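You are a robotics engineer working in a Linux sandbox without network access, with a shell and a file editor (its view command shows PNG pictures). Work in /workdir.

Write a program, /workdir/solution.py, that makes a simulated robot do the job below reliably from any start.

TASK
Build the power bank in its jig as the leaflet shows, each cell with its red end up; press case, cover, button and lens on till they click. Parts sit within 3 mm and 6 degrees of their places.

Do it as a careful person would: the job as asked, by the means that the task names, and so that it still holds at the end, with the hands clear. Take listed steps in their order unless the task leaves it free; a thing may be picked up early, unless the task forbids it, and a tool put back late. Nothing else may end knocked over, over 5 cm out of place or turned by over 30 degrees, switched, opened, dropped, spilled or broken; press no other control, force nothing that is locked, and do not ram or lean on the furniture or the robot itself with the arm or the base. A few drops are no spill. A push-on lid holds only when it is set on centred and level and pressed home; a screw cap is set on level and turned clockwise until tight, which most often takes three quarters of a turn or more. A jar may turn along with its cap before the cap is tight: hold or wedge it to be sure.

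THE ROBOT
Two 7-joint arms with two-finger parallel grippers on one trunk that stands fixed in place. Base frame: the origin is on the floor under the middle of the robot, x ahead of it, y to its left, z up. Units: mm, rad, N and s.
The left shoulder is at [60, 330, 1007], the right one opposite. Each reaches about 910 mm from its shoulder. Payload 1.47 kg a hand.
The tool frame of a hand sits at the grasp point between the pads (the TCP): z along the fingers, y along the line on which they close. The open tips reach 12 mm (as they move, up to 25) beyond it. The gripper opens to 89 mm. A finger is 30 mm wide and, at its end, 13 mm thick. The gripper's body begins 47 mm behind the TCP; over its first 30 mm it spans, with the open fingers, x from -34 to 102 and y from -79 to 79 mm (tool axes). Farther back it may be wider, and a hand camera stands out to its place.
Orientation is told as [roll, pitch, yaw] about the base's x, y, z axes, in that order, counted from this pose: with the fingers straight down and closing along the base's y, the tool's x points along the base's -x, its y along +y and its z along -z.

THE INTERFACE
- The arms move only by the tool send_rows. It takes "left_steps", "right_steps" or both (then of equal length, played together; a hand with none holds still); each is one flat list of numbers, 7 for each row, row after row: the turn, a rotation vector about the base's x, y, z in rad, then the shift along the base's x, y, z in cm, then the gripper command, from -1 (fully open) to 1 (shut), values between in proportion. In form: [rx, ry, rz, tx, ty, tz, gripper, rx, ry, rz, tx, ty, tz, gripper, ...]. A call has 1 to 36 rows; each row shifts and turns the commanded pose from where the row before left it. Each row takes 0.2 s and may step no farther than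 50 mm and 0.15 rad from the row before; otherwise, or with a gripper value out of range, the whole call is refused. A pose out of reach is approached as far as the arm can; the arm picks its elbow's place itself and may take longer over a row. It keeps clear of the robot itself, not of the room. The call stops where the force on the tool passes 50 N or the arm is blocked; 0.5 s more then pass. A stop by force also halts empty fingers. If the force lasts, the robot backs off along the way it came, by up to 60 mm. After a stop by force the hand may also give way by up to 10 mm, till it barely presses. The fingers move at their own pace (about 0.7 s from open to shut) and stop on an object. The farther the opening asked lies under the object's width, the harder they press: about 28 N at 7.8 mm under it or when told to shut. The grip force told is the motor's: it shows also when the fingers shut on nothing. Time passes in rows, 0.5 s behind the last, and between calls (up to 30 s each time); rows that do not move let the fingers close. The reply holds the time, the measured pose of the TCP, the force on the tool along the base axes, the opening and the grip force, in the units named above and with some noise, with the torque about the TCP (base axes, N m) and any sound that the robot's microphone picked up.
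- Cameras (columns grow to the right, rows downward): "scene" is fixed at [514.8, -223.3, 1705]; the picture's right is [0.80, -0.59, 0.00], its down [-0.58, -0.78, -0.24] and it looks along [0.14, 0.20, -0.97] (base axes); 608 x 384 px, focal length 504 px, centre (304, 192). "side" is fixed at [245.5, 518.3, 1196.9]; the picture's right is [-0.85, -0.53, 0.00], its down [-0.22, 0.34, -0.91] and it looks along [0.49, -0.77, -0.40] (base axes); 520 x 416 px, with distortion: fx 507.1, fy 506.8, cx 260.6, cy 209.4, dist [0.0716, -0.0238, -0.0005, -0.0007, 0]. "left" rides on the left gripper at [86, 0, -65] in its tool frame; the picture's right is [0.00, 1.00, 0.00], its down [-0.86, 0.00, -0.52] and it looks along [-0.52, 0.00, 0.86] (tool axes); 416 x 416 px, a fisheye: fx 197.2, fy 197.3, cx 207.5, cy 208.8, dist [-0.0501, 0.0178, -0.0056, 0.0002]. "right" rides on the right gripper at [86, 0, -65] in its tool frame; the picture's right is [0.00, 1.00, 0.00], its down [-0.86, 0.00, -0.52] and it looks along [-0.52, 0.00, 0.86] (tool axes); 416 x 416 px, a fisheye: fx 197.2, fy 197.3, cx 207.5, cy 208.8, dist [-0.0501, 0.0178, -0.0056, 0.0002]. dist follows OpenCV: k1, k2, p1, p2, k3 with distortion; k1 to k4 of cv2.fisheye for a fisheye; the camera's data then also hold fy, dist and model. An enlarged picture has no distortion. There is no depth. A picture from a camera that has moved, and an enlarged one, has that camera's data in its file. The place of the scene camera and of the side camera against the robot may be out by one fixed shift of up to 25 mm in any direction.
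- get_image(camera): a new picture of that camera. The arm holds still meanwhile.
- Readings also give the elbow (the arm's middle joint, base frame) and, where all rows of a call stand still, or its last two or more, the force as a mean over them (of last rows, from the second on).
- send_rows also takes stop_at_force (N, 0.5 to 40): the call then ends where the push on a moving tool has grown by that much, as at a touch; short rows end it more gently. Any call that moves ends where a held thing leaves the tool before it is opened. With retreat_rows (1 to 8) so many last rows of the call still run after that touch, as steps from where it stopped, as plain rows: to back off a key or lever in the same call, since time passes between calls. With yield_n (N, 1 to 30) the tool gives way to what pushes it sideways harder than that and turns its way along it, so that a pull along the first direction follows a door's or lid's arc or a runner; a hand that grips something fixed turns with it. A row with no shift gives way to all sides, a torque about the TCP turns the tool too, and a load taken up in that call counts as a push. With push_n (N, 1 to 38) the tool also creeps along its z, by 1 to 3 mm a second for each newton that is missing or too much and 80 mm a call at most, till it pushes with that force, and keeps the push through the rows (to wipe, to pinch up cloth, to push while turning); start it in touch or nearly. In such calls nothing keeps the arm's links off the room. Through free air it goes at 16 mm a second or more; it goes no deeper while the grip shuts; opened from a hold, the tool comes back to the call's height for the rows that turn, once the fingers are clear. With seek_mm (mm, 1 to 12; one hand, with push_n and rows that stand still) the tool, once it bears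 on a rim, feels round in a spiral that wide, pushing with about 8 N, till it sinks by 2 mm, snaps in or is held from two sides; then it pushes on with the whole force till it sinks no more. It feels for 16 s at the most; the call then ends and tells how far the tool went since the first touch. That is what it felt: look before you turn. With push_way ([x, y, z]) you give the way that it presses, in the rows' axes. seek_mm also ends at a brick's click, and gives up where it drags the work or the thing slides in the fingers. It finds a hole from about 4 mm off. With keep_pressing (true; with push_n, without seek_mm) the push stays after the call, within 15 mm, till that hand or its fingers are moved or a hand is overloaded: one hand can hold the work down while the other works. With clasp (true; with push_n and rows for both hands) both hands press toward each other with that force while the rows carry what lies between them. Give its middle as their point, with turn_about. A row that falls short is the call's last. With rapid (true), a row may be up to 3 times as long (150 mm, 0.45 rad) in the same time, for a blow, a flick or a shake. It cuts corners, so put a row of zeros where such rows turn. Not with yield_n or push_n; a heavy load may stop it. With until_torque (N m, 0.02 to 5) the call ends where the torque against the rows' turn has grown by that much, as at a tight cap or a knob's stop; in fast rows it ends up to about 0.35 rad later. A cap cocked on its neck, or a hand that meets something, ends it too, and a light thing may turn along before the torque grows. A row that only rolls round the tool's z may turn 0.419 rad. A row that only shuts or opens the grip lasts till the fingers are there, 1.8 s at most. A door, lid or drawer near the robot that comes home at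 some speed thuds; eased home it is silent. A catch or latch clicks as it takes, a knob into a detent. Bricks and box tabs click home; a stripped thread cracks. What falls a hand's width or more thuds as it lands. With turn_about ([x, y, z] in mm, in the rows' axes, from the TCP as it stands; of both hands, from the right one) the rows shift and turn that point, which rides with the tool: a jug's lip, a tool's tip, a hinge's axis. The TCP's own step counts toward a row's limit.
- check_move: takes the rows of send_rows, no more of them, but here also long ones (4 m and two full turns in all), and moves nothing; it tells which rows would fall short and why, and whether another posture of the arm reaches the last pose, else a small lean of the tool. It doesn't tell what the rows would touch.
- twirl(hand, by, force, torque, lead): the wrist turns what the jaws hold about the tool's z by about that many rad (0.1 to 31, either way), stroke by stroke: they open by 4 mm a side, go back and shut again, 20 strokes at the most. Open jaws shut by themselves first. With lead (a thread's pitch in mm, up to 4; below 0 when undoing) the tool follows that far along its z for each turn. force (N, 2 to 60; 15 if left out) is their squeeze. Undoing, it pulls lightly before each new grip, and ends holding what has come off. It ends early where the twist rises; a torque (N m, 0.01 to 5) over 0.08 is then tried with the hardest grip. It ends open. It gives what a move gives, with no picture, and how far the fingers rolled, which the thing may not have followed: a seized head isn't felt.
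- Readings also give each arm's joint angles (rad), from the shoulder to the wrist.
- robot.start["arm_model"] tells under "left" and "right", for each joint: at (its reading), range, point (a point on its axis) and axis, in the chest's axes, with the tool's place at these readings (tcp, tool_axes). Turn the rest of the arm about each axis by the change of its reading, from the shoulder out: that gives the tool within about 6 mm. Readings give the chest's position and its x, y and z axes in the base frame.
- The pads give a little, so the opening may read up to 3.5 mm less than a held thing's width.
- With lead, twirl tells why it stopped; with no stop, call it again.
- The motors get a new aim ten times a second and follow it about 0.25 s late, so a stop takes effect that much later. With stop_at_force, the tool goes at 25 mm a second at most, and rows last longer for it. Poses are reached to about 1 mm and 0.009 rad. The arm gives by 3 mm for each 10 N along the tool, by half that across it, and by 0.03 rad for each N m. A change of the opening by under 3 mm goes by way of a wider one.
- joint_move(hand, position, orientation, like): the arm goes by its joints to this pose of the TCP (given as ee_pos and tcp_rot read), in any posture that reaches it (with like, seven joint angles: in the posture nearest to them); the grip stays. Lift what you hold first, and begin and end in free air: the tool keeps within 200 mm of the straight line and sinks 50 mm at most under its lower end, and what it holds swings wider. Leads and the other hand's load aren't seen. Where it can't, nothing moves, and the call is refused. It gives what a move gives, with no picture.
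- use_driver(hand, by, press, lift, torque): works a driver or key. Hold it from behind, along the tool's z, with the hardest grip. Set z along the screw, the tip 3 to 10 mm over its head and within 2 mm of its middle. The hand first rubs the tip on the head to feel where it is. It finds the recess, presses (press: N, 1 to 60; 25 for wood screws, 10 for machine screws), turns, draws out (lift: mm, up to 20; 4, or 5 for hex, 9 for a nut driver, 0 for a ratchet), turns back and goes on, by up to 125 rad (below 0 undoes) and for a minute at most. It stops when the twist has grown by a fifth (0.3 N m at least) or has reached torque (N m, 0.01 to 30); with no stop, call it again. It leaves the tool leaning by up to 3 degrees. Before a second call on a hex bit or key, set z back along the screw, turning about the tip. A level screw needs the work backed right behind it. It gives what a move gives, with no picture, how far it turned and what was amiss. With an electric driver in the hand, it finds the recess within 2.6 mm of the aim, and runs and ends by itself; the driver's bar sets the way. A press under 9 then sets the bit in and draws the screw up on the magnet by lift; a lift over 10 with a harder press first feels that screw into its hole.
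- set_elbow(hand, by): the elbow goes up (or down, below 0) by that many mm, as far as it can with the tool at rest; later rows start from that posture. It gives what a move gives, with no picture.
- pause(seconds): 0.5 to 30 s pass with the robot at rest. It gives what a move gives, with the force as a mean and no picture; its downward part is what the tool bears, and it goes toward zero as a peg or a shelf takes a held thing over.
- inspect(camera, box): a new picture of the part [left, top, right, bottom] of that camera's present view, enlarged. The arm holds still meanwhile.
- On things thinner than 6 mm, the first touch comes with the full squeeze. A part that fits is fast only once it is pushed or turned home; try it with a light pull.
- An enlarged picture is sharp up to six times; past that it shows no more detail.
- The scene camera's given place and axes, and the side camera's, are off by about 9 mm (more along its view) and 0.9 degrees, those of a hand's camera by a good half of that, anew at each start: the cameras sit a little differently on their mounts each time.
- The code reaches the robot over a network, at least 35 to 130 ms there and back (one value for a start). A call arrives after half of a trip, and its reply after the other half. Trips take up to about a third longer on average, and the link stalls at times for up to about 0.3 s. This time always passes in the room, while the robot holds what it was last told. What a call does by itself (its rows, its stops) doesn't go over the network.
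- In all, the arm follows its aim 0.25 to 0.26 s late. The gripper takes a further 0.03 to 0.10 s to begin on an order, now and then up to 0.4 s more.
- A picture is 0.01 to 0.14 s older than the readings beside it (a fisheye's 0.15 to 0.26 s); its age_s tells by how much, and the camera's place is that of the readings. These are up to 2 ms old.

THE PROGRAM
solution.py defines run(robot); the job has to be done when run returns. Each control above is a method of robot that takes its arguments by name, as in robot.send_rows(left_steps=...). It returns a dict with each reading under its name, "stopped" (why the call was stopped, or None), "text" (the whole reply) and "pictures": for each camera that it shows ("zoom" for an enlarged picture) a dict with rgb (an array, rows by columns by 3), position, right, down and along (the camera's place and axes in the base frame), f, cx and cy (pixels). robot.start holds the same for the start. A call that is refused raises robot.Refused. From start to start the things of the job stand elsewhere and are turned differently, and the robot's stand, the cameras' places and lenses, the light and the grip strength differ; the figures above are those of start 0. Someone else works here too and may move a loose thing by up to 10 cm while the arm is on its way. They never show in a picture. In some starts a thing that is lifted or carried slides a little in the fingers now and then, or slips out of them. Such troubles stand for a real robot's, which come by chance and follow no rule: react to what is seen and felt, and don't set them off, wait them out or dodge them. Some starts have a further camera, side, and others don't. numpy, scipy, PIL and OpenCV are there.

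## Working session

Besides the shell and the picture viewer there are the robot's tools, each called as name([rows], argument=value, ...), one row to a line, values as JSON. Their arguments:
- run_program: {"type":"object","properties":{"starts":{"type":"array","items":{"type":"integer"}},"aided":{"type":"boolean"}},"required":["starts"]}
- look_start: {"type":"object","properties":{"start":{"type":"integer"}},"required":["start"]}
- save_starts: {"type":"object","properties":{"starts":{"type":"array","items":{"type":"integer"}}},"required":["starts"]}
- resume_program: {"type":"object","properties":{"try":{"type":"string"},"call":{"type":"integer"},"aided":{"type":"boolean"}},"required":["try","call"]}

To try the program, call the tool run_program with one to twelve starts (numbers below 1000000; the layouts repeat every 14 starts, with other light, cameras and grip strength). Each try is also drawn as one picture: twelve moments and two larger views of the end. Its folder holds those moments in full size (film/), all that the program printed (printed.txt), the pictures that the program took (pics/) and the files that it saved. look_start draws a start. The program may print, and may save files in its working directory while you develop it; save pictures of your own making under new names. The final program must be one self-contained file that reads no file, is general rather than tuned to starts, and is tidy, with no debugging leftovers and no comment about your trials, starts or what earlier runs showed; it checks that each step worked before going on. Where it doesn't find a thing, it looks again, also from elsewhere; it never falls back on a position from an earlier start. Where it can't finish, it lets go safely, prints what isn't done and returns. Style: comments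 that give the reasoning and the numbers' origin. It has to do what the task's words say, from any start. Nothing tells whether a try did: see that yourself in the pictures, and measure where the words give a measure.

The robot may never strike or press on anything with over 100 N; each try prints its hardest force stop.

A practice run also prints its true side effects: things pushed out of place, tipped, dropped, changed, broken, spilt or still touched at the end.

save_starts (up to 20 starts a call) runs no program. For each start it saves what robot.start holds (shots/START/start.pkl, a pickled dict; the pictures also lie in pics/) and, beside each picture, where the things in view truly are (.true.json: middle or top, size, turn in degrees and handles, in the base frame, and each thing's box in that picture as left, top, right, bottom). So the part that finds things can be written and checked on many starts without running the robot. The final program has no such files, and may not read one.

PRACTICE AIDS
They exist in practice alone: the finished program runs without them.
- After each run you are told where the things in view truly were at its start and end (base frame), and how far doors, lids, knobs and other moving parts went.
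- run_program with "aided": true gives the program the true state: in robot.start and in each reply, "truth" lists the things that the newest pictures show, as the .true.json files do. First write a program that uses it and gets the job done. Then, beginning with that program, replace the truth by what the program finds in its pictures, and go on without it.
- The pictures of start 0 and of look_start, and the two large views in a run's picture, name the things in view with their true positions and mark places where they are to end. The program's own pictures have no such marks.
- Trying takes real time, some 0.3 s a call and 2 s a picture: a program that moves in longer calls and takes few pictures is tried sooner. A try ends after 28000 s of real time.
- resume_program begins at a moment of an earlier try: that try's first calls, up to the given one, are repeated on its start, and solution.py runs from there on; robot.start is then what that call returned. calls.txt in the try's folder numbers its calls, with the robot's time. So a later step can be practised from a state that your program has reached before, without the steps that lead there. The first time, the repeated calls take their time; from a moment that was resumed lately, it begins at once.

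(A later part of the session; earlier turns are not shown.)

```bash
cd /workdir; ./build.sh; cat src/00_head.py src/10_parts.py; cat build.sh lg.sh
```

```text
"""Builds the eight-cell power bank in its jig.

Lengths are in mm and angles in degrees unless a name says otherwise. A pose is a 4x4 matrix.
A part's frame sits in the middle of its top face, x along its length, z up.
"""
import functools
import itertools
import re

import cv2
import numpy as np
from scipy import fft, ndimage
from scipy.optimize import least_squares
from scipy.spatial.transform import Rotation


class Failure(Exception):
    """A step can't be done."""


class Miss(Failure):
    """An attempt went wrong; another may succeed."""


# ------------------------------------------------------------------------------------ geometry

def pose(position=(0, 0, 0), axes=np.eye(3)):
    T = np.eye(4)
    T[:3, :3], T[:3, 3] = axes, position
    return T


def shift(x=0.0, y=0.0, z=0.0):
    return pose((x, y, z))


def turn(axis, degrees):
    return pose(axes=Rotation.from_euler(axis, degrees, degrees=True).as_matrix())


def nudge(six):
    """The pose for three shifts and a rotation vector (rad)."""
    return pose(six[:3], Rotation.from_rotvec(six[3:]).as_matrix())


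def six_of(T):
    return np.r_[T[:3, 3], Rotation.from_matrix(T[:3, :3]).as_rotvec()]


def inverse(T):
    return pose(-T[:3, :3].T @ T[:3, 3], T[:3, :3].T)


def carry(T, points):
    return np.asarray(points) @ T[:3, :3].T + T[:3, 3]


def yaw_of(T):
    return np.degrees(np.arctan2(T[1, 0] - T[0, 1], T[0, 0] + T[1, 1]))


def tilt_of(T):
    return np.degrees(np.arccos(min(1.0, abs(T[2, 2]))))


def level(x, y, z, yaw=0.0):
    return shift(x, y, z) @ turn('z', yaw)


def wrap(degrees, period=360.0):
    return (degrees + period / 2) % period - period / 2


def norm(v, axis=-1):
    return np.linalg.norm(v, axis=axis)


def unit(v):
    return v / np.maximum(np.linalg.norm(v, axis=-1, keepdims=True), 1e-9)


def gap(A, B):
    return norm(A[:3, 3] - B[:3, 3])


def corners(low, high):
    return np.array(list(itertools.product(*zip(low, high))), float)


# --------------------------------------------------------------------------------------- parts
# Sizes and colours are those of the product's parts, measured in enlarged hand-camera pictures.

MAT, METAL, DARK = (178, 125, 125), (225, 220, 205), (62, 60, 55)
PITCH = 21.5
CELL_PLACES = [(x * PITCH, y * PITCH) for y in (0.5, -0.5) for x in (-1.5, -0.5, 0.5, 1.5)]
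PORTS, BUTTON_PLACE, LENS_PLACE = [(-33, -10), (-12, -10)], (12, -10), (33, 0)


class Patch:
    """A rounded rectangle on a part's top face: a mark of that colour, or a hole if it has none.

    z is the height of its edge over the face. Only a sharp patch serves for exact measuring.
    """

    def __init__(self, at, size, corner=None, colour=None, z=0.0, sharp=True):
        self.at, self.half = np.array(at, float), np.ones(2) * size / 2
        self.corner = min(self.half) if corner is None else corner
        self.colour, self.z, self.sharp = colour, z, sharp

    def distance(self, xy):
        q = abs(xy - self.at) - self.half + self.corner
        return norm(np.maximum(q, 0)) + np.minimum(q.max(-1), 0) - self.corner

    def rim(self):
        """Points on the edge, 1.5 mm apart, and the outward normals there."""
        core = self.half - self.corner
        arc = max(1, round(self.corner * np.pi / 2 / 1.2))
        points, normals = [], []
        for quarter in range(4):
            for angle in (quarter + (np.arange(arc) + 0.5) / arc) * np.pi / 2:
                normals.append(np.array([np.cos(angle), np.sin(angle)]))
                points.append(np.sign(normals[-1]) * core + self.corner * normals[-1])
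            out = np.array([(1, 0), (0, 1), (-1, 0), (0, -1)][quarter], float)
            reach = core @ abs(out[::-1])
            for along in np.linspace(-reach, reach, int(reach / 0.75) + 2)[1:-1]:
                normals.append(out)
                points.append(out * self.half + along * out[::-1])
        return np.c_[self.at + points, np.full(len(points), self.z)], np.c_[normals, np.zeros(len(points))]


class Shape:
    """A part as the cameras see it: a block with marks and holes, the same after `period` degrees.

    face: the size of the coloured face, where a rim in the walls' colour lies round it.
    foot: how far under the face the colour ends where a wall faces the camera; None leaves such edges out.
    depth: of its holes. funnel: width and depth of the chamfer round them. rise: how far pins or ports stand over the face.
    tall: how far the part reaches under its face, where that is more than the block that is drawn.
    """

    def __init__(self, name, size, corner, colour, patches=(), period=180, face=None, foot=None, wall=None,
                 depth=None, rise=0.0, funnel=None, tall=None):
        self.name, self.size, self.colour, self.period = name, np.array(size, float), colour, period
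        self.height, self.patches, self.foot, self.rise, self.funnel = size[2], list(patches), foot, rise, funnel
        self.depth, self.round = self.height if depth is None else depth, corner is None
        self.wall = 0.75 * np.array(colour) if wall is None else wall
        self.body = Patch((0, 0), size[:2], corner)
        self.box = corners((*-self.body.half, -(tall or self.height)), (*self.body.half, rise))
        self.outline = self.body if face is None else Patch((0, 0), face)
        points, normals, outer = [], [], []
        for patch in [self.outline] + [p for p in self.patches if p.sharp]:
            rim, out = patch.rim()
            free = np.ones(len(rim), bool)
            for other in self.patches:
                if other is not patch:
                    free &= other.distance(rim[:, :2]) > 0.8
            points.append(rim[free])
            normals.append(out[free] * (1 if patch is self.outline else -1))  # away from the face
            outer += [patch is self.outline] * free.sum()
        self.points, self.normals, self.outer = np.vstack(points), np.vstack(normals), np.array(outer)
        self.face = self.points - 0.9 * self.normals

    def paint(self, xy, slope):
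        """The colours met by rays that cross the top plane at xy and run on by `slope` a mm of depth,
        and how far each ray passes outside the part."""
        outside = np.min([self.body.distance(xy + slope * depth)
                          for depth in np.linspace(0, self.height, 2 + int(self.height / 8))], axis=0)
        on_face = self.outline.distance(xy) < 0
        rgb = np.where(on_face[..., None], self.colour, np.where(outside[..., None] < 0, self.wall, MAT))
        for patch in self.patches:
            inside = patch.distance(xy) < 0
            if patch.colour is None:
                rgb[inside] = 0.7 * np.array(self.wall)
                rgb[inside & (patch.distance(xy + slope * self.depth) < 0)] = 0.55 * np.array(MAT)
            else:
                rgb[inside] = patch.colour
        return rgb, outside


def contacts(diameter):
    strips = [Patch((0, y * PITCH), (3 * PITCH, 4), 0, METAL, sharp=False) for y in (-0.5, 0.5)]
    return strips + [Patch(at, diameter, colour=METAL, z=0.2) for at in CELL_PLACES]


def cover_holes(side):
    """As seen from above (1) or from below (-1)."""
    slots = [Patch((x, side * (y - 0.3)), (14.5, 7.6), 0.5) for x, y in PORTS]
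    return slots + [Patch(np.multiply(BUTTON_PLACE, (1, side)), 8.7), Patch(LENS_PLACE, 12.7)]


PIN_HOLES = [Patch((x, 0), 4.85) for x in (-PITCH, PITCH)]
POCKETS = [Patch(at, 20.9) for at in CELL_PLACES]
BLUE = Shape('blue contact plate', (87.3, 44.3, 1.6), 2.5, (65, 95, 175), contacts(11.8), foot=0.5)
GREY = Shape('grey cell spacer', (87.9, 45.3, 22), 2.5, (160, 155, 145), POCKETS, funnel=(1.17, 1.85))
BLACK = Shape('black cell spacer', (88.4, 45.4, 11), 2, DARK, [Patch(at, 10.8) for at in CELL_PLACES], depth=3, rise=9)
RED = Shape('red contact plate', (85.8, 42.9, 1.6), 2.5, (215, 58, 48), contacts(8.8) + PIN_HOLES, foot=0.2)
YELLOW = Shape('insulating plate', (85.8, 43, 1.6), 2.5, (222, 192, 100), PIN_HOLES, foot=0.2)
BOARD = Shape('power board', (85.8, 43, 1.6), 2.5, (85, 136, 94), period=360, foot=0.2, rise=7.5, patches=PIN_HOLES + [
    *(Patch(at, (14, 7), 0, (200, 200, 210), sharp=False) for at in PORTS),
    Patch(LENS_PLACE, 6, colour=METAL, sharp=False),
    *(Patch(at, size, 0, DARK, sharp=False)
      for at, size in (((-31, 12), 10), ((-9, 11), 10), ((9, 11), (7, 9)), (BUTTON_PLACE, 6)))])
CASE = Shape('orange case', (95.7, 52.8, 74), 4.5, (225, 95, 35), [Patch((0, 0), (89.5, 46.5), 1.5)], wall=(200, 72, 22))
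COVER = Shape('top cover', (95.9, 52.7, 6), 4.5, DARK, period=360, depth=2,
              patches=cover_holes(1) + [Patch((-12, 11), (56, 6), 0, (125, 122, 112), sharp=False)])
CELL = Shape('cell', (18.3, 18.3, 0), None, (225, 70, 55), [Patch((0, 0), 7.6, colour=METAL)], period=1,
             face=14.36, foot=0, wall=(25, 130, 110), tall=65)
BUTTON = Shape('button', (12.6, 12.6, 5), None, (240, 228, 210), period=1, foot=4.8, tall=8)
LENS = Shape('lens', (18, 18, 0), None, (245, 228, 175), period=1, face=14.5, foot=0, wall=(200, 190, 175), tall=8)
JIG = Shape('jig', (123.5, 80.5, 8), 6, (185, 135, 80), foot=8.5, patches=[
    Patch((0, 0), (104, 60), 2, DARK, sharp=False), *(Patch((x, 0), 6.5, colour=METAL, z=0.2) for x in (-56, 56))])
COLLAR = Shape('cell holder', (29, 29, 18), None, DARK)
RACK = Shape('cell rack', (186, 86, 4), 5, DARK)
BRACKETS = Shape('jig brackets', (109, 66, 20), 0, DARK)

# How parts look that have fallen over. A lying cell's frame is in its middle, with x toward the red end.
ROD = Shape('cell', (65, 18.3, 9.15), 0, CELL.wall, period=360, rise=9.15)
FLAT_CASE = Shape('orange case', (95.7, 74, 52.8), 1, CASE.colour, wall=CASE.wall)
BACKS = {
    BLUE: Shape(BLUE.name, BLUE.size, 2.5, BLUE.colour, foot=0.5),
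    BLACK: Shape(BLACK.name, BLACK.size, 2, DARK, POCKETS, funnel=GREY.funnel, depth=30, tall=20),
    RED: Shape(RED.name, RED.size, 2.5, RED.colour, PIN_HOLES, foot=0.2),
    BOARD: Shape(BOARD.name, BOARD.size, 2.5, BOARD.colour, PIN_HOLES, foot=0.2, tall=9),
    COVER: Shape(COVER.name, (95.9, 52.7, 2), 4.5, DARK, cover_holes(-1), period=360, rise=4),
    BUTTON: Shape(BUTTON.name, BUTTON.size, None, BUTTON.colour, [Patch((0, 0), 8, colour=METAL, z=3)], 1, foot=4.8, rise=3),
    LENS: Shape(LENS.name, (18, 18, 5), None, LENS.wall, [Patch((0, 0), 12, colour=METAL, z=3)], 1, foot=4.8, rise=3)}
FALLEN = {CASE: FLAT_CASE, **BACKS}
STEMS = {BUTTON: (4.0, 0.08), LENS: (5.8, 0.22)}  # the radius, and a shade that no top has there: the lens's dome is a little shaded

# How high each top lies over the mat at the start. Plates lie on 7 mm ribs, on the mat, or askew on both.
LIES = {JIG: 8.0, BLUE: 7.0, GREY: 22.0, CELL: 68.5, BLACK: 11.0, RED: 7.0, YELLOW: 7.0, BOARD: 5.0, CASE: 73.8,
        COVER: 6.0, BUTTON: 7.5, LENS: 8.3}
PLATES = (BLUE, RED, YELLOW, BOARD)

#!/bin/bash
# build.sh            -> clean solution.py (DEV lines stripped)
# build.sh dev        -> whole job with the dev harness
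# build.sh file [pkl] -> library + harness + file (+ STATE blob)
cd /workdir
cat src/*.py | grep -v '# DEV$' > lib.py
if [ -z "$1" ]; then cp lib.py solution.py
elif [ "$1" = dev ]; then cat src/*.py harness.py > solution.py
else cat src/*.py harness.py "$1" > solution.py; fi
if [ -n "$2" ]; then echo "STATE = '$(base64 -w0 $2)'" >> solution.py; fi
python3 -c "import ast;ast.parse(open('solution.py').read());ast.parse(open('lib.py').read())"
#!/bin/bash
# lg.sh run start : the log's lines around flips, misses and searches
f=$(ls -d /workdir/runs/$(printf %03d $1)_start$2 | head -1)/log.txt
grep -E 'flips|drops|FLIP|examine|rod |trying|Stopped|plan Rest|flatten|^== (0|1[0-7]) ' $f | cut -c1-${3:-170}
```

```bash
cd /workdir; cat src/20_vision.py
```

```text
# -------------------------------------------------------------------------------------- vision

def tones(rgb):
    """Two colour ratios and the brightness, as logarithms: a shadow changes only the last.
    The 15 counts keep the grain of black pixels out of the ratios."""
    log = np.log(np.asarray(rgb, np.float32) + 15)
    return np.stack([log[..., 0] - log[..., 1], log[..., 2] - log[..., 1], log.mean(-1)], -1)


def likeness(tone, wanted, spread, light):
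    """1 for the wanted tone, falling off with `spread` in colour and `light` in brightness.
    Strong colours pale in a shadow, so they get more room."""
    spread = spread * (1 + 1.2 * norm(wanted[:2]))
    off = (tone - wanted) / (spread, spread, light)
    return np.exp(-0.5 * (off ** 2).sum(-1))


def in_sight(eye, points, blocks):
    """Which of the points no block hides from the eye. A block is (pose, low corner, high corner)."""
    seen = np.ones(np.shape(points)[:-1], bool)
    for T, low, high in blocks:
        start = carry(inverse(T), eye)
        rays = (points - eye) @ T[:3, :3] + 1e-9
        a, b = (low - 1.0 - start) / rays, (high + 1.0 - start) / rays
        seen &= np.maximum(np.minimum(a, b).max(-1), 0.0) > np.minimum(np.maximum(a, b).min(-1), 1.0)
    return seen


class View:
    """An undistorted picture, its camera's pose, and the blocks that hide a part of it."""

    def __init__(self, picture, tool=None, opening=0.0):
        u, _, vt = np.linalg.svd(np.c_[picture['right'], picture['down'], picture['along']])
        self.camera = pose(picture['position'], u @ vt)
        self.rgb = picture['rgb'].astype(np.float32)
        self.f, self.centre = picture['f'], np.array([picture['cx'], picture['cy']])
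        self.tool, self.gains = tool, np.ones(3, np.float32)
        self.blocks = [] if tool is None else [(tool, *box) for box in finger_boxes(opening)]

    def project(self, points):
        local = carry(inverse(self.camera), points)
        return local[..., :2] / np.maximum(local[..., 2:], 1.0) * self.f + self.centre

    def on_plane(self, pixels, z):
        rays = np.c_[(np.reshape(pixels, (-1, 2)) - self.centre) / self.f, np.ones(np.size(pixels) // 2)]
        rays = rays @ self.camera[:3, :3].T
        return self.camera[:3, 3] + rays * (z - self.camera[2, 3]) / rays[:, 2:]

    def colours(self, pixels):
        """The colours at a 2-D array of pixels."""
        return self.gains * cv2.remap(self.rgb, pixels.astype(np.float32), None, cv2.INTER_LINEAR,
                                      borderMode=cv2.BORDER_REPLICATE)

    def sees(self, points):
        pixels = self.project(points)
        inside = ((pixels > 3) & (pixels < np.array(self.rgb.shape[1::-1]) - 4)).all(-1)
        return inside & in_sight(self.camera[:3, 3], points, self.blocks)


def grid(half_x, half_y, step):
    nx, ny = int(half_x / step), int(half_y / step)
    return step * np.stack(np.meshgrid(np.arange(-nx, nx + 1), np.arange(-ny, ny + 1), indexing='ij'), -1)


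def grain(tone):
    """Which way the edges in a picture run, whatever their sign and nearly whatever their strength."""
    x, y = np.gradient(tone, axis=(0, 1))
    xx, yy, xy = (x * x).sum(-1), (y * y).sum(-1), (x * y).sum(-1)
    return np.dstack([xx - yy, 2 * xy]) / (xx + yy + 0.03 ** 2)[..., None]


def match(view, shape, plane, reach, yaws, cluttered):
    """Compares the picture with the part as it would look on the mat, its top in that plane and within
    `reach` of the plane's origin. Gives the places tried, and their scores (1 at most) for each yaw.
    `cluttered`: it may lie on other things, so that edges of any colour count for half of the score."""
    step = 1.0 if shape.round else 3.0 if shape is CASE else 2.0
    margin = 0.0 if shape is CELL else 4.0  # a cell's end is seldom seen against the mat
    eye = carry(inverse(plane), view.camera[:3, 3])
    aside, above = -eye[:2], max(eye[2], 20.0)
    radius = norm(shape.size[:2]) / 2
    stamp = grid(*(np.maximum(radius, (radius * above + abs(aside) * shape.height) / (above + shape.height)) + margin), step)
    slope = (stamp + aside) / above
    pad = np.array(stamp.shape[:2]) // 2
    area = grid(*((int(reach / step) + pad + 1.5) * step), step)
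    points = carry(plane, np.dstack([area, np.zeros(area.shape[:2])]))
    weights = np.array([1, 1, 0.6], np.float32)  # brightness counts less, as shadows change it
    blur = 0.5 * step * view.f / norm(eye)
    sharp, view.rgb = view.rgb, cv2.GaussianBlur(view.rgb, (0, 0), max(blur, 0.3))
    seen = view.sees(points)[..., None].astype(np.float32)
    picture = tones(view.colours(view.project(points))) * weights
    view.rgb = sharp
    size = [fft.next_fast_len(n, True) for n in area.shape[:2]]
    inner = np.array(area.shape[:2]) - 2 * pad

    def spectrum(a):
        return fft.rfft2(a.astype(np.float32), size, axes=(0, 1))

    def correlate(product):
        return fft.irfft2(product, size, axes=(0, 1))[:inner[0], :inner[1]]

    seen_f, picture_f, grain_f = spectrum(seen), spectrum(picture * seen), spectrum(grain(picture) * seen)
    power_f = spectrum((picture ** 2).sum(-1, keepdims=True) * seen)
    scores = []
    for yaw in yaws:
        axes = turn('z', yaw)[:2, :2]
        rgb, outside = shape.paint(stamp @ axes, slope @ axes)
        mask = (outside < margin)[..., None].astype(np.float32)
        model = tones(cv2.GaussianBlur(rgb.astype(np.float32), (0, 0), 0.6)) * weights
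        edges = grain(model / 4) * mask
        model = (model - (model * mask).sum((0, 1)) / mask.sum()) * mask
        mask_f, model_f = spectrum(mask).conj(), spectrum(model).conj()
        count = np.maximum(correlate(seen_f * mask_f)[..., 0], 1)
        picture_sum, model_sum = correlate(picture_f * mask_f), correlate(seen_f * model_f)
        both = correlate((picture_f * model_f).sum(-1)) - (picture_sum * model_sum).sum(-1) / count
        spread = correlate(power_f * mask_f)[..., 0] - (picture_sum ** 2).sum(-1) / count
        # Unlike a plain correlation, this also asks for the right amount of contrast, and what is
        # out of sight earns nothing.
        score = 2 * both / (np.maximum(spread, 0) + (model ** 2).sum())
        if cluttered:
            score = (score + correlate((grain_f * spectrum(edges).conj()).sum(-1)) / norm(edges).sum()) / 2
        scores.append(score)
    return area[pad[0]:pad[0] + inner[0], pad[1]:pad[1] + inner[1]], np.array(scores)


def best_first(found):
    return sorted(found, key=lambda item: -item[0])


def search(views, shape, plane, reach, yaws=None, count=1, cluttered=False):
    """The best `count` (score, pose) for the part in all the pictures. A tall part's looks change with its
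    place in a picture, so a wide area is taken in tiles, over which its foot shifts by 10 mm at most."""
    yaws = np.arange(0, shape.period, 7.5) if yaws is None else yaws
    tiles = int(np.ceil(reach * (shape.height + 1) / (views[0].camera[2, 3] - plane[2, 3] + shape.height) / 10))
    found = []
    for offset in itertools.product(reach * ((2 * np.arange(tiles) + 1) / tiles - 1), repeat=2):
        tile = plane @ shift(*offset)
        places, scores = zip(*(match(view, shape, tile, reach / tiles, yaws, cluttered) for view in views))
        scores = np.mean(scores, axis=0)
        best = scores.max(0)
        found += [(best[i, j], tile @ level(*places[0][i, j], 0, yaws[scores[:, i, j].argmax()]))
                  for i, j in np.argwhere((best == ndimage.maximum_filter(best, 5)) & (best > 0.1))]
    kept = []
    for score, T in best_first(found):
        if len(kept) < count and all(gap(T, other) > 12 for _, other in kept):
            kept.append((score, T))
    return kept


def climb(views, shape, score, T):
    """Tilts, raises and lowers a match for as long as that betters its score."""
    for size in (1.0, 1.0, 0.5):
        planes = [T @ shift(z=5 * z) @ turn('x', 16 * x) @ turn('y', 11 * y)
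                  for x, y, z in size * np.array(list(itertools.product((0, -1, 1), repeat=3)))]
        found = [item for plane in planes for item in search(views, shape, plane, 6, (-4, 0, 4), cluttered=True)]
        score, T = best_first([(score, T)] + found)[0]
    return score, T


def find_edges(view, shape, T, span):
    """Looks across the part's edges, `span` mm either way, for where its colour ends. Gives the
    model points, the pixels found, the edges' normals in the picture (mm a pixel) and weights."""
    points, normals = shape.points.copy(), shape.normals
    eye = carry(inverse(T), view.camera[:3, 3])
    walled = shape.outer & (((eye - points) * normals).sum(1) > 0)
    points[walled, 2] = -(shape.foot or 0)
    seen = view.sees(carry(T, points + normals)) & view.sees(carry(T, points - normals))
    if shape.foot is None:
        seen &= ~walled
    if seen.sum() < 8:
        return None
    points, normals, walled = points[seen], normals[seen], walled[seen]
    pixels = view.project(carry(T, points))
    along = unit(view.project(carry(T, points + 0.1 * np.cross(normals, (0, 0, 1)))) - pixels)
    across = along[:, ::-1] * (1, -1)
    across *= np.sign(((view.project(carry(T, points + 0.1 * normals)) - pixels) * across).sum(1))[:, None]
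    scale = norm(eye - points) / view.f

    # The face's colour in this light, from those of its pixels that may be the part's.
    face = tones(view.colours(view.project(carry(T, shape.face[seen]))[None])[0])
    own = tones(shape.colour)
    fitting = likeness(face, own, 0.16, 0.9) > 0.3
    if fitting.mean() > 0.15:
        own = np.median(face[fitting], axis=0)

    side = 6  # half pixels on either side of an edge; the pictures blur by about one pixel
    steps = int(span / scale.mean() * 2) + 2 * side
    offsets = np.arange(-steps, steps + 1) / 2
    lines = pixels[:, None] + offsets[:, None] * across[:, None]
    rgb = sum(view.colours(lines + k * along[:, None]) for k in (-1, 0, 1)) / 3
    tone = tones(ndimage.uniform_filter1d(rgb, side - 1, axis=1))
    before, after = np.roll(tone, side // 2 + 1, 1), np.roll(tone, -side // 2 - 1, 1)
    # The jig's wall is much darker than its face, so there only the colour can tell where its foot is.
    shaded = (walled & (shape is JIG))[:, None]
    light = np.where(shaded, 0.12, 0.6)
    contrast = np.hypot(norm((after - before)[..., :2]), light * (after - before)[..., 2])
    response = contrast * np.where(shaded, likeness(before, own, 0.12, 1.5), likeness(before, own, 0.12, 0.5))
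    response *= np.exp(-0.5 * (offsets * scale[:, None] / (1.5 * span)) ** 2)
    peak = response[:, 2 * side:-2 * side].argmax(1) + 2 * side
    rows = np.arange(len(points))
    strength = response[rows, peak]
    for _ in range(2):  # the edge is where the colour is halfway between its two sides
        window = rgb[rows[:, None], peak[:, None] + np.arange(-side, side + 1)]
        first, step = window[:, :2].mean(1), window[:, -2:].mean(1) - window[:, :2].mean(1)
        share = ((window - first[:, None]) * step[:, None]).sum(-1) / ((step ** 2).sum(-1)[:, None] + 1e-6)
        exact = peak + side + 0.5 - np.clip(share, 0, 1).sum(1)
        peak = np.clip(np.round(exact).astype(int), side, 2 * steps - side)
    if shape.funnel:
        # A chamfer shows two edges, either of which may be the stronger; only together are they told apart.
        inner = view.project(carry(T, points + shape.funnel[0] * normals - (0, 0, shape.funnel[1])))
        apart = 2 * np.maximum(((inner - pixels) * across).sum(1), 0)
        fall = -ndimage.gaussian_filter1d(tones(rgb)[..., 2], 1.0, axis=1, order=1)
        second = ndimage.map_coordinates(abs(fall), np.broadcast_arrays(rows[:, None], steps + 2 * offsets + apart[:, None]), order=1)
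        both = np.sqrt(np.maximum(fall, 0) * (second + 0.01)) * np.exp(-0.5 * (offsets * scale[:, None] / (1.5 * span)) ** 2)
        peak = both[:, 2 * side:-2 * side].argmax(1) + 2 * side
        window = both[rows[:, None], peak[:, None] + np.arange(-2, 3)] ** 2 + 1e-12
        hole = ~shape.outer[seen]
        exact[hole] = (peak + window @ np.arange(-2, 3) / window.sum(1))[hole]
        strength[hole] = 6 * both[rows, peak][hole]
    weight = np.clip((strength - 0.05) / 0.12, 0, 1) * np.where(walled, 0.6, 1)
    return points, pixels + (exact - steps)[:, None] / 2 * across, across * scale[:, None], weight


def fit(views, shape, guess, leeway, start=None):
    """Lays the part's edges on those in the pictures. `leeway` tells how far the pose may be from the
    guess: x, y, z (mm) and about x, y, z (degrees), in the part's frame.
    Gives the pose and the share of the edges in sight that were found where it puts them."""
    # A seventh unknown is the part's size in the picture. For a small round part it is left free:
    # glare and blur change it by more than a millimetre of distance does.
    leeway = np.r_[leeway[:3], np.radians(leeway[3:]), 0.1 if shape.round else 1e-5]
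    unknowns = np.r_[np.zeros(6) if start is None else six_of(inverse(guess) @ start), 0]
    span, quality = 2.0 if shape.round else 4.0, 0.0
    for width in (span, span, span / 2, 1.0, 1.0):
        edges = [(view, find_edges(view, shape, guess @ nudge(unknowns[:6]), width)) for view in views]
        edges = [(view, *found) for view, found in edges if found]
        if not edges:
            return guess, 0.0
        weight = np.concatenate([edge[4] for edge in edges])

        def misses(unknowns):
            T, scale = guess @ nudge(unknowns[:6]), (1 + unknowns[6], 1 + unknowns[6], 1)
            return np.concatenate([((view.project(carry(T, points * scale)) - pixels) * across).sum(1)
                                   for view, points, pixels, across, _ in edges])

        for _ in range(4):
            miss = misses(unknowns)
            slopes = np.stack([(misses(unknowns + 1e-4 * row) - miss) / 1e-4 for row in np.eye(7)], 1)
            # Neighbouring points err alike: a picture counts as 30 readings good to 0.15 mm.
            trust = weight / (1 + (miss / (0.35 * width)) ** 2) ** 2 * 30 * len(edges) / len(miss) / 0.15 ** 2
            unknowns -= np.linalg.solve(slopes.T @ (slopes * trust[:, None]) + np.diag(leeway ** -2.0),
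                                        slopes.T @ (trust * miss) + unknowns / leeway ** 2)
        pixel = np.concatenate([norm(edge[3]) for edge in edges])
        quality = np.mean((weight > 0.25) & (abs(misses(unknowns)) < np.maximum(0.5, 0.8 * pixel)))
        quality *= min(1.0, len(weight) / (0.35 * len(shape.points)))
    return guess @ nudge(unknowns[:6]), quality


def stem_shows(views, T, radius, shade):
    """Whether a button or lens lies with its stem up, which has a ring of shade round it."""
    angles, radii = np.radians(np.arange(0, 360, 20))[:, None], np.r_[0, radius + np.linspace(-1, 1, 9)]
    points = carry(T, np.dstack([radii * np.cos(angles), radii * np.sin(angles), 0 * radii * angles]))
    light = np.array([tones(view.colours(view.project(points)))[..., 2] for view in views])
    return np.median(light[..., 0] - light.min(-1)) > shade


def teal_map(view, floor):
    """1 where the picture has the cells' teal, -1 where it hasn't, and 0 where known things are in the way.
    Glare pales the teal but hardly changes its ratio of blue to green."""
    tone = tones(cv2.GaussianBlur(view.rgb, (0, 0), 0.7) * view.gains)
    teal = np.clip((-0.2 - tone[..., 0]) / 0.35, 0, 1) * (abs(tone[..., 1] - tones(CELL.wall)[1]) < 0.17)
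    pixels = np.indices(teal.shape)[::-1].reshape(2, -1).T
    return ((2 * teal - 1) * view.sees(view.on_plane(pixels, floor)).reshape(teal.shape)).astype(np.float32)


def find_cell(views, spot):
    """Finds a cell at any slant near a spot on the mat: a teal rod with a white band 8 mm from its red end.
    Many rods are tried, and the best are varied by less and less. Gives (score, middle, way to the red end)."""
    random, maps = np.random.default_rng(0), [teal_map(view, spot[2]) for view in views]

    def look(view, teal, points):
        return ndimage.map_coordinates(teal, np.moveaxis(view.project(points), -1, 0)[::-1], order=1)

    rings = np.r_[-35, np.arange(-30, 21, 5), 24.5, 30, 35][:, None, None]
    angles = np.radians([-90, -65, -30, 0, 30, 65, 90])[:, None]
    radii = np.where(abs(angles) > 1.5, 10.6, 9.15)  # the outermost samples lie beside the rod
    wanted = np.where((abs(rings) > 32) | (rings == 24.5), -1.5, 1.0) * np.ones_like(radii)
    wanted = np.where(radii > 10, -2.0, wanted)[..., 0]

    def scores(rods):
        middles, ways, total = rods[:, None, None, :3], unit(rods[:, None, None, 3:]), 0
        for view, teal in zip(views, maps):
            side = unit(np.cross(ways, middles - view.camera[:3, 3]))
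            points = middles + rings * ways + radii * (np.sin(angles) * side + np.cos(angles) * np.cross(ways, side))
            seen = look(view, teal, points)
            # Any empty place has no teal where there should be none, so that alone earns nothing.
            total += (np.where(wanted > 0, seen, np.maximum(seen, 0)) * wanted).sum((1, 2))
        return total / len(views) / wanted[wanted > 0].sum()

    points = spot + random.uniform((-60, -60, 2), (60, 60, 120), (150000, 3))
    seen = np.array([look(view, teal, points) for view, teal in zip(views, maps)])
    points = points[(seen.min(0) > -0.2) & (seen.sum(0) > 1)]
    if len(points) < 20:
        return 0.0, spot, np.array([0, 0, 1.0])
    a, b = points[random.integers(len(points), size=(2, 3000))]
    rods = np.c_[(a + b) / 2, 30 * unit(a - b + random.normal(0, 1, a.shape))]
    for spread in np.geomspace(5, 0.3, 14):
        best = rods[np.argsort(-scores(rods))[:40]]
        rods = np.repeat(best, 15, axis=0) + random.normal(0, spread, (600, 6))
        rods = np.vstack([best, best * (1, 1, 1, -1, -1, -1), rods])
    return scores(best[:1])[0], best[0, :3], unit(best[0, 3:])
```

```bash
cd /workdir; cat src/25_gripper.py src/30_arm.py
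```

```text
# ------------------------------------------------------------------------------------- gripper

WIDE_OPEN = 88.9


def tip_reach(opening):
    """How far the tips reach beyond the TCP: the fingers swing on 55 mm links (12 mm open, 25 at most)."""
    return np.sqrt(55.0 ** 2 - (opening / 2 - 9) ** 2) - 29.7


def finger_boxes(opening):
    """The fingers as (low, high) corners in the tool's frame: thin tip, thick shank, link."""
    tip, inner = tip_reach(opening), opening / 2
    boxes = []
    for half_width, thick, top, bottom in ((16, 6.3, tip - 8, tip), (16, 13, tip - 45, tip - 8), (12, 31, -50, tip - 42)):
        boxes.append((np.array([-half_width, inner, top]), np.array([half_width, inner + thick, bottom])))
        boxes.append((np.array([-half_width, -inner - thick, top]), np.array([half_width, -inner, bottom])))
    return boxes


def hand_boxes(opening):
    """The fingers, and behind them the knuckles, the body with the wrist, its cable box and the camera."""
    return finger_boxes(opening) + [(np.array(low, float), np.array(high, float)) for low, high in (
        ((-9, -79, -85), (9, 79, -42)), ((-36, -50, -130), (36, 50, -47)), ((-48, -48, -250), (48, 48, -130)),
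        ((-58, -18, -125), (-30, 18, -80)), ((30, -18, -105), (108, 18, -60)))]


@functools.lru_cache
def hand_points(opening):
    """Points 5 mm apart on the edges of the hand's boxes, for finding what it would touch."""
    points = []
    for low, high in hand_boxes(opening):
        for a, b in itertools.combinations(corners(low, high), 2):
            if np.count_nonzero(a - b) == 1:
                points.append(np.linspace(a, b, int(norm(a - b) / 5) + 2))
    return np.vstack(points)


def tool_pose(position, heading, lean=(0, 0, 0)):
    """Fingers down, the camera toward `heading`, then leaned by a level rotation vector (rad)."""
    return shift(*position) @ nudge(np.r_[0, 0, 0, lean]) @ turn('z', heading) @ turn('x', 180)


def lean_toward(azimuth, degrees):
    """The lean that swings the fingers' tips out toward that azimuth."""
    return np.radians(degrees) * np.array([np.sin(np.radians(azimuth)), -np.cos(np.radians(azimuth)), 0])


def lowest(T, opening):
    """The height of the tips' lowest point; their corners are rounded by 3 mm."""
    tips = np.vstack([corners(*box) for box in finger_boxes(opening)[:2]])
    return carry(T, tips)[:, 2].min() + 3 * (abs(T[2, 0]) + abs(T[2, 2]) - 1)


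class Grip:
    """A way to hold a part: the tool's pose in the part's frame, and the openings that go with it.

    The pads close on `width` at the place `at`, with the camera toward `heading`. The tool is pitched
    about the line on which they close, and the tips' lowest point goes `depth` under that place.
    The opening asked is `squeeze` under the width, at about 3 N a mm. `feel`: go down till a touch.
    `early`: how far over its seat the part must be let go at the latest.
    `face`: the frame in which all this is told, where the hand comes at a side of the part and not at its top.
    """

    def __init__(self, heading, pitch, width, depth, squeeze, at=(0, 0, 0), room=5.0, cost=0.0, feel=False,
                 near=16.0, early=-3.0, face=np.eye(4)):
        self.heading, self.pitch, self.width, self.depth, self.at = heading, pitch, width, depth, np.array(at, float)
        self.feel, self.early, self.face = feel, early, face
        self.open, self.shut = min(WIDE_OPEN, width + 2 * room), max(0.0, width - squeeze)
        self.cost = cost + abs(pitch)
        # A pitched pad dips in with one corner only; the middle of what dips in belongs on `at`.
        # A round part is touched along one line, which is kept `near` that corner, where the hold is deep.
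        angle, side = np.radians(max(abs(pitch), 0.1)), 1 if pitch >= 0 else -1
        corner = depth + 3 * (np.sin(angle) + np.cos(angle) - 1)
        middle = (min(corner / np.tan(angle), 32 * np.cos(angle)) - corner * np.tan(angle)) / 2
        middle = min(middle, near) if pitch else 16.0
        self.pose = (face @ shift(*at) @ level(0, 0, -corner, heading) @ shift(x=-side * middle) @ turn('y', -pitch)
                     @ turn('x', 180) @ shift(16 * side, 0, -tip_reach(width)))


def either_way(pitches):
    return sorted({sign * pitch for pitch in pitches for sign in (1, -1)})


def grips(headings, *sizes, pitches=range(0, 61, 5), **details):
    return [Grip(heading, pitch, *sizes, **details) for heading in headings for pitch in either_way(pitches)]


ACROSS, ALONG, ANY_WAY = (0, 180), (90, -90), range(0, 360, 30)
# The pads end 1.5 mm short of the tips, so upright fingers climb onto a thin part. Pitched, a pad's corner gets under its edge.
CORNERS = range(20, 61, 5)


def across(width, depth, squeeze, cost=0, z=0, **details):
    """Holds across a part: in its middle or, where that is hemmed in, toward an end."""
    return [grip for x in (0, -26, 26)
            for grip in grips(ACROSS, width, depth, squeeze, at=(x, 0, z), cost=cost + abs(x), **details)]


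def plate_grips(width, length=None):
    """A thin plate gets a light squeeze, as a hard one makes it spring out; and as deep a hold as it allows."""
    found = []
    for depth, cost in ((4.0, 0), (2.8, 10), (1.6, 25)):
        found += across(width, depth, 3.2, cost + 10, room=3.5, pitches=CORNERS)
        found += grips(ALONG, length, depth, 3.2, cost=cost, pitches=CORNERS) if length else []
    return found


def level_grips(shape, T):
    """Holds with level fingers on a plate that lies rolled. Fingers rolled with it would land beside its low edge."""
    roll, width = np.arcsin(T[2, 1]), shape.size[1]
    face = turn('x', -np.degrees(roll)) @ shift(z=-width / 2 * abs(np.sin(roll)))
    return across(width * np.cos(roll) + 0.4, 1.6, 3.2, 30, room=3.5, pitches=CORNERS, face=face)


def knob_grips(width, depth):
    """Holds on the head of the button or the lens; the tips go down to its underside."""
    return grips(ANY_WAY, width, depth, 6.5, room=3.5, near=3, pitches=(0, *range(15, 61, 5)))


def wall_grips(**details):
    """Holds on an end wall of the case. The board stops the inner finger 13 mm short of the seat."""
    return [grip for x in (-46.4, 46.4) for grip in grips(ALONG, 3.2, 13, 8, at=(x, 0, 0), cost=40, early=13, **details)]


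# Upright, the hand reaches 724 mm. Beyond that it must pitch outward, and so close along the far parts,
# which lie crosswise. Where a part is too long for that, it is held by something on it.
GRIPS = {
    BLUE: plate_grips(45),
    GREY: across(46, 10, 6),
    CELL: grips(ANY_WAY, 18.3, 9, 7, room=6, near=8, pitches=(0, 6, 12, 20, 30)),
    BLACK: across(46, 7, 6) + grips(ALONG, 46.5, 7.5, 5, at=(0, 0, 9), cost=50),  # by its pins
    RED: plate_grips(43, 86),
    YELLOW: plate_grips(43, 86),
    BOARD: grips(ALONG, 35, 5.2, 5, at=(-22.5, -10, 7.5), room=4, cost=-20) + plate_grips(43),  # by its ports
    CASE: across(53, 18, 8) + wall_grips(),
    FLAT_CASE: [grip for side in (1, -1) for grip in wall_grips(face=shift(0, 37 * side, -26.4) @ turn('x', -90 * side))],
    COVER: across(53, 2.3, 4, room=3.5, pitches=CORNERS) + grips(  # by the outer slot and the other end
        ALONG, 73.6, 2.3, 3.2, at=(11.2, -10.3, 0), room=3.5, feel=True, pitches=(30, 35, 40, 45)),
    BUTTON: knob_grips(12.8, 4.6),
    LENS: knob_grips(18, 5.4),
    ROD: [grip for x in range(-22, 30, 10) for depth, cost in ((7, 0), (4, 20)) for grip in grips(
        ACROSS, 18.3, depth, 9, at=(x, 0, 0), room=3.5, cost=cost + abs(x) / 2, pitches=range(0, 81, 10))],
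    **{BACKS[plate]: plate_grips(plate.size[1]) for plate in (BLUE, RED, BOARD)},
    BACKS[BLACK]: across(46, 7, 6),
    BACKS[COVER]: across(46, 3.6, 4, z=4, room=3.5, pitches=CORNERS),  # by its lip
    BACKS[BUTTON]: knob_grips(12.8, 4.6),
    BACKS[LENS]: knob_grips(18, 4.6)}

# The attitudes in which a fallen part is let go to come upright. The hand can't turn a plate by 180 degrees
# close to the mat; from 115 it topples the rest of the way.
RIGHTING = {ROD: [turn('y', -90)], FLAT_CASE: [turn('x', 90), turn('x', -90)],
            **{back: [turn('y', 115), turn('y', -115)] for back in BACKS.values()}}

# The case is pushed home by its long walls, the others with shut fingers on top, clear of their neighbours.
PRESSES = {CASE: grips(ACROSS, 53, 18, 9, pitches=(0,)), **{
    shape: grips(ALONG, 0, 0, 0, at=(x, 0, 0), room=0, pitches=(0,)) for shape, x in ((COVER, -5), (BUTTON, 0), (LENS, 0))}}

# ----------------------------------------------------------------------------------------- arm

class Arm:
    """One arm with its gripper and camera."""

    LONGEST = 641.0   # shoulder to wrist; the arm model gives 649 with the elbow straight
    TWIST = 138.0     # the last joint turns 175 degrees either way, and the elbow's swing takes up to 35

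    def __init__(self, robot, side, sounds):
        self.robot, self.side, self.sounds = robot, side, sounds
        self.sign = 1 if side == 'left' else -1
        self.shoulder = np.array(robot.start['chest position']) + (60, 330 * self.sign, 0)
        self.gains = np.ones(3, np.float32)
        self.read(robot.start)
        self.aim, self.doubt, self.grip = self.tool, 0.5, WIDE_OPEN  # doubt: the variance of the aim
        picture = robot.start['pictures'][side]
        self.mount = inverse(self.tool) @ View(picture).camera
        self.lens = np.array([[picture['f'], 0, picture['cx']], [0, picture['fy'], picture['cy']], [0, 0, 1]])
        self.distortion, self.frame = np.array(picture['dist'], float), np.array(picture['rgb'].shape[1::-1])

    def read(self, reply):
        self.reply = reply
        self.sounds += re.findall('snap|click|pop', str(reply.get('heard')))
        axes = Rotation.from_euler('xyz', reply[self.side + '_tcp_rot']).as_matrix() @ np.diag([-1.0, 1, -1])
        self.tool = pose(reply[self.side + '_ee_pos'], axes)
        self.squeeze = reply[self.side + '_finger_force']
        self.opening, self.force = reply[self.side + '_opening'], np.array(reply[self.side + '_force'])

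    def azimuth(self, position):
        out = position[:2] - self.shoulder[:2]
        return np.degrees(np.arctan2(out[1], out[0]))

    def bearing(self, T, twist=0.0):
        """Heading and lean of a tool pose. The last joint is in its middle when the camera points away
        from the shoulder, so headings are counted on from there and never cross the joint's stop."""
        lean = unit(np.cross((0, 0, -1), T[:3, 2])) * np.arccos(np.clip(-T[2, 2], -1, 1))
        camera_side = Rotation.from_rotvec(-lean).apply(T[:3, 0])
        middle = self.azimuth(T[:3, 3]) + twist
        return middle + wrap(np.degrees(np.arctan2(camera_side[1], camera_side[0])) - middle), lean

    def heading(self):
        return self.bearing(self.aim, self.sign * np.degrees(self.reply[self.side + '_joint angles'][6]))[0]

    def stretch(self, T):
        """The wrist's centre lies 247 mm behind the TCP and 76 mm to the shoulder's side (arm model)."""
        back = self.shoulder - T[:3, 3] + 247 * T[:3, 2]
        return norm(back - 76 * unit(back - (back @ T[:3, 2]) * T[:3, 2]))

    def reaches(self, T):
        return self.stretch(T) <= self.LONGEST and abs(self.bearing(T)[0] - self.azimuth(T[:3, 3])) <= self.TWIST

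    def within_reach(self, T):
        """The same pose, drawn toward the shoulder as far as need be."""
        for _ in range(3):
            T = shift(*(unit(self.shoulder[:2] - T[:2, 3]) * max(0.0, self.stretch(T) - self.LONGEST - 1))) @ T
        return T

    def path(self, targets, pace):
        """Poses on straight lines through the targets, `pace` mm and 0.14 rad apart at most."""
        poses, heading, lean = [self.aim], self.heading(), self.bearing(self.aim)[1]
        for target in targets:
            start = poses[-1][:3, 3]
            new_heading, new_lean = self.bearing(target)
            swing = np.radians(abs(new_heading - heading)) + norm(new_lean - lean)
            count = int(np.ceil(max(norm(target[:3, 3] - start) / pace, swing / 0.14, 1e-6)))
            for t in np.arange(1, count + 1) / count:
                poses.append(self.within_reach(tool_pose(
                    start + t * (target[:3, 3] - start), heading + t * (new_heading - heading), lean + t * (new_lean - lean))))
            heading, lean = new_heading, new_lean
        return poses

    def send(self, poses, **options):
        command = float(np.clip(1 - 2 * self.grip / WIDE_OPEN, -1, 1))
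        rows = []
        for a, b in zip(poses, poses[1:]):
            rows += [*Rotation.from_matrix(b[:3, :3] @ a[:3, :3].T).as_rotvec(), *(b - a)[:3, 3] / 10, command]
        self.read(self.robot.send_rows(**{self.side + '_steps': [float(v) for v in rows]}, **options))

    def move(self, *targets, pace=40.0, force=None):
        """Goes through the poses at `pace` mm a row. With `force` it stops at a touch and returns False.

        Rows are steps from the commanded pose, which no reading shows. The tool comes to rest some 1 mm
        from it after a fast move and 0.45 mm after a slow one, so `aim` is a weighted mean of readings."""
        poses = self.path(targets, pace)
        length = sum(gap(a, b) for a, b in zip(poses, poses[1:]))
        poses.append(poses[-1])
        for first in range(0, len(poses) - 1, 36):
            leg = poses[first:first + 37]
            self.send(leg, **({'stop_at_force': force} if force else {}))
            self.aim, stopped = leg[-1], self.reply['stopped'] or ''
            if 'as was asked' in stopped:  # the command stays on its line, as far along as the tool got
                self.rest_on(min(leg, key=lambda T: gap(T, self.tool)), unit((leg[-1] - leg[0])[:3, 3]))
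                return False
            if stopped:
                self.aim, self.doubt = self.tool, 0.3
                raise Miss(f'the {self.side} arm {stopped}')
        miss = six_of(inverse(self.aim) @ self.tool)
        if norm(miss[:3]) > 7 + 0.5 * norm(self.force) or norm(miss[3:]) > 0.05:  # it gives way to a force
            self.aim, self.doubt = self.tool, 9.0
            raise Miss(f'the {self.side} arm fell short by {norm(miss[:3]):.0f} mm')
        if length > 2.5 and norm(self.force) < 2.5:
            gain = self.doubt / (self.doubt + (0.2 if pace <= 5 and length > 8 else 1.2))
            self.aim, self.doubt = self.aim @ nudge(miss * gain), (1 - gain) * self.doubt + 0.012
        return True

    def rest_on(self, T, way):
        self.aim = shift(*way * (way @ (self.tool - T)[:3, 3])) @ T
        self.doubt = max(self.doubt, 0.3)

    def settle(self, target):
        """Comes to the pose slowly. A third of the error that is left then tends to last, and is worked off.
        False at a touch."""
        if not self.move(target, pace=3, force=6):
            return False
        for _ in range(3):
            error = (self.tool - target)[:2, 3]
            if norm(error) < 0.6:
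                break
            self.aim = shift(*error / 3) @ self.aim
            self.move(target)
        return True

    def wound_up(self):
        """As the arm works its elbow drifts round, and the first joint with it, toward its stop."""
        return abs(self.reply[self.side + '_joint angles'][2]) > 0.8

    def unwind(self, T):
        """Goes to the pose by the joints, in the posture with the elbow on top."""
        azimuth = self.azimuth(T[:3, 3])
        like = [-self.sign * np.radians(azimuth), 0.4, 0, 1.7, 0, 1.2, self.sign * np.radians(self.bearing(T)[0] - azimuth)]
        angles = Rotation.from_matrix(T[:3, :3] @ np.diag([-1.0, 1, -1])).as_euler('xyz')
        self.read(self.robot.joint_move(hand=self.side, position=T[:3, 3].tolist(), orientation=angles.tolist(),
                                        like=[float(angle) for angle in like]))
        self.aim, self.doubt = self.tool, 0.5

    def set_opening(self, opening):
        self.grip = opening
        self.send([self.aim] * 2)

    def pause(self, seconds=0.5):
        self.read(self.robot.pause(seconds=seconds))

    def picture(self, points):
        """An enlarged picture that takes in the points."""
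        self.pause()  # the picture is up to 0.26 s older than the readings, so the arm must have settled
        local = carry(inverse(self.tool @ self.mount), points)
        flat = np.clip(local[:, :2] / np.maximum(local[:, 2:], 10), -1.5, 1.5)
        # The picture takes in the undistorted corners of the box, so the box is the one inside them.
        bent = cv2.fisheye.distortPoints(corners(flat.min(0), flat.max(0))[None], self.lens, self.distortion)[0]
        low = np.minimum((bent[:2, 0].max(), bent[::2, 1].max()), self.frame - 50)
        high = np.maximum((bent[2:, 0].min(), bent[1::2, 1].min()), low + 30)
        picture = self.robot.inspect(camera=self.side, box=[float(v) for v in (*low, *high)])['pictures']['zoom']
        view = View(picture, self.tool, self.opening)
        view.camera, view.gains = self.tool @ self.mount, self.gains
        return view

    def calibrate(self, views, tops):
        """Finds the camera's colour cast from the mat, and how it really sits on the hand: only with the
        true mounting do all the pictures agree on where the cells' red ends are. Gives those places."""
        tone = np.median([np.median(t[likeness(t, tones(MAT), 0.08, 0.7) > 0.4], axis=0)
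                          for t in (tones(view.rgb[::4, ::4]) for view in views)], axis=0) - tones(MAT)
        self.gains = np.exp(-np.array([tone[0], 0, tone[1]]) + (tone[0] + tone[1]) / 3).astype(np.float32)
        correction = np.zeros(6)
        for reach in (16, 4):
            seen = []
            for view in views:
                view.gains = self.gains
                for number, top in enumerate(tops):
                    for score, T in search([view], CELL, shift(*top), reach):
                        T, quality = fit([view], CELL, T, (3, 3, 0.2, 0.1, 0.1, 0.1))
                        if score > 0.4 and quality > 0.8:
                            seen.append((view, number, view.project(T[:3, 3]), gap(view.camera, T) / view.f))

            def misses(unknowns):
                for view in views:
                    view.camera = view.tool @ self.mount @ nudge(unknowns[:6])
                places = unknowns[6:].reshape(-1, 3)
                # The weak pull toward the first guess only settles what the pictures leave open.
                return np.concatenate([(view.project(places[number]) - pixel) * scale for view, number, pixel, scale in seen]
                                      + [unknowns[:6] * (0.01, 0.01, 0.01, 3, 3, 3), 0.002 * (places - tops).ravel()])

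            unknowns = np.r_[correction, tops.ravel()]
            for robust in (2.0, 0.2):
                unknowns = least_squares(misses, unknowns, x_scale='jac', loss='cauchy', f_scale=robust).x
            miss = np.median(abs(misses(unknowns)[:2 * len(seen)])) if seen else np.inf
            correction, tops = unknowns[:6], unknowns[6:].reshape(-1, 3)
        print(f'{self.side} camera: {len(seen)} sightings agree to {miss:.2f} mm')
        if len(seen) < 20 or miss > 0.4:
            raise Failure(f'the {self.side} camera could not be calibrated')
        self.mount = self.mount @ nudge(correction)
        return tops
```

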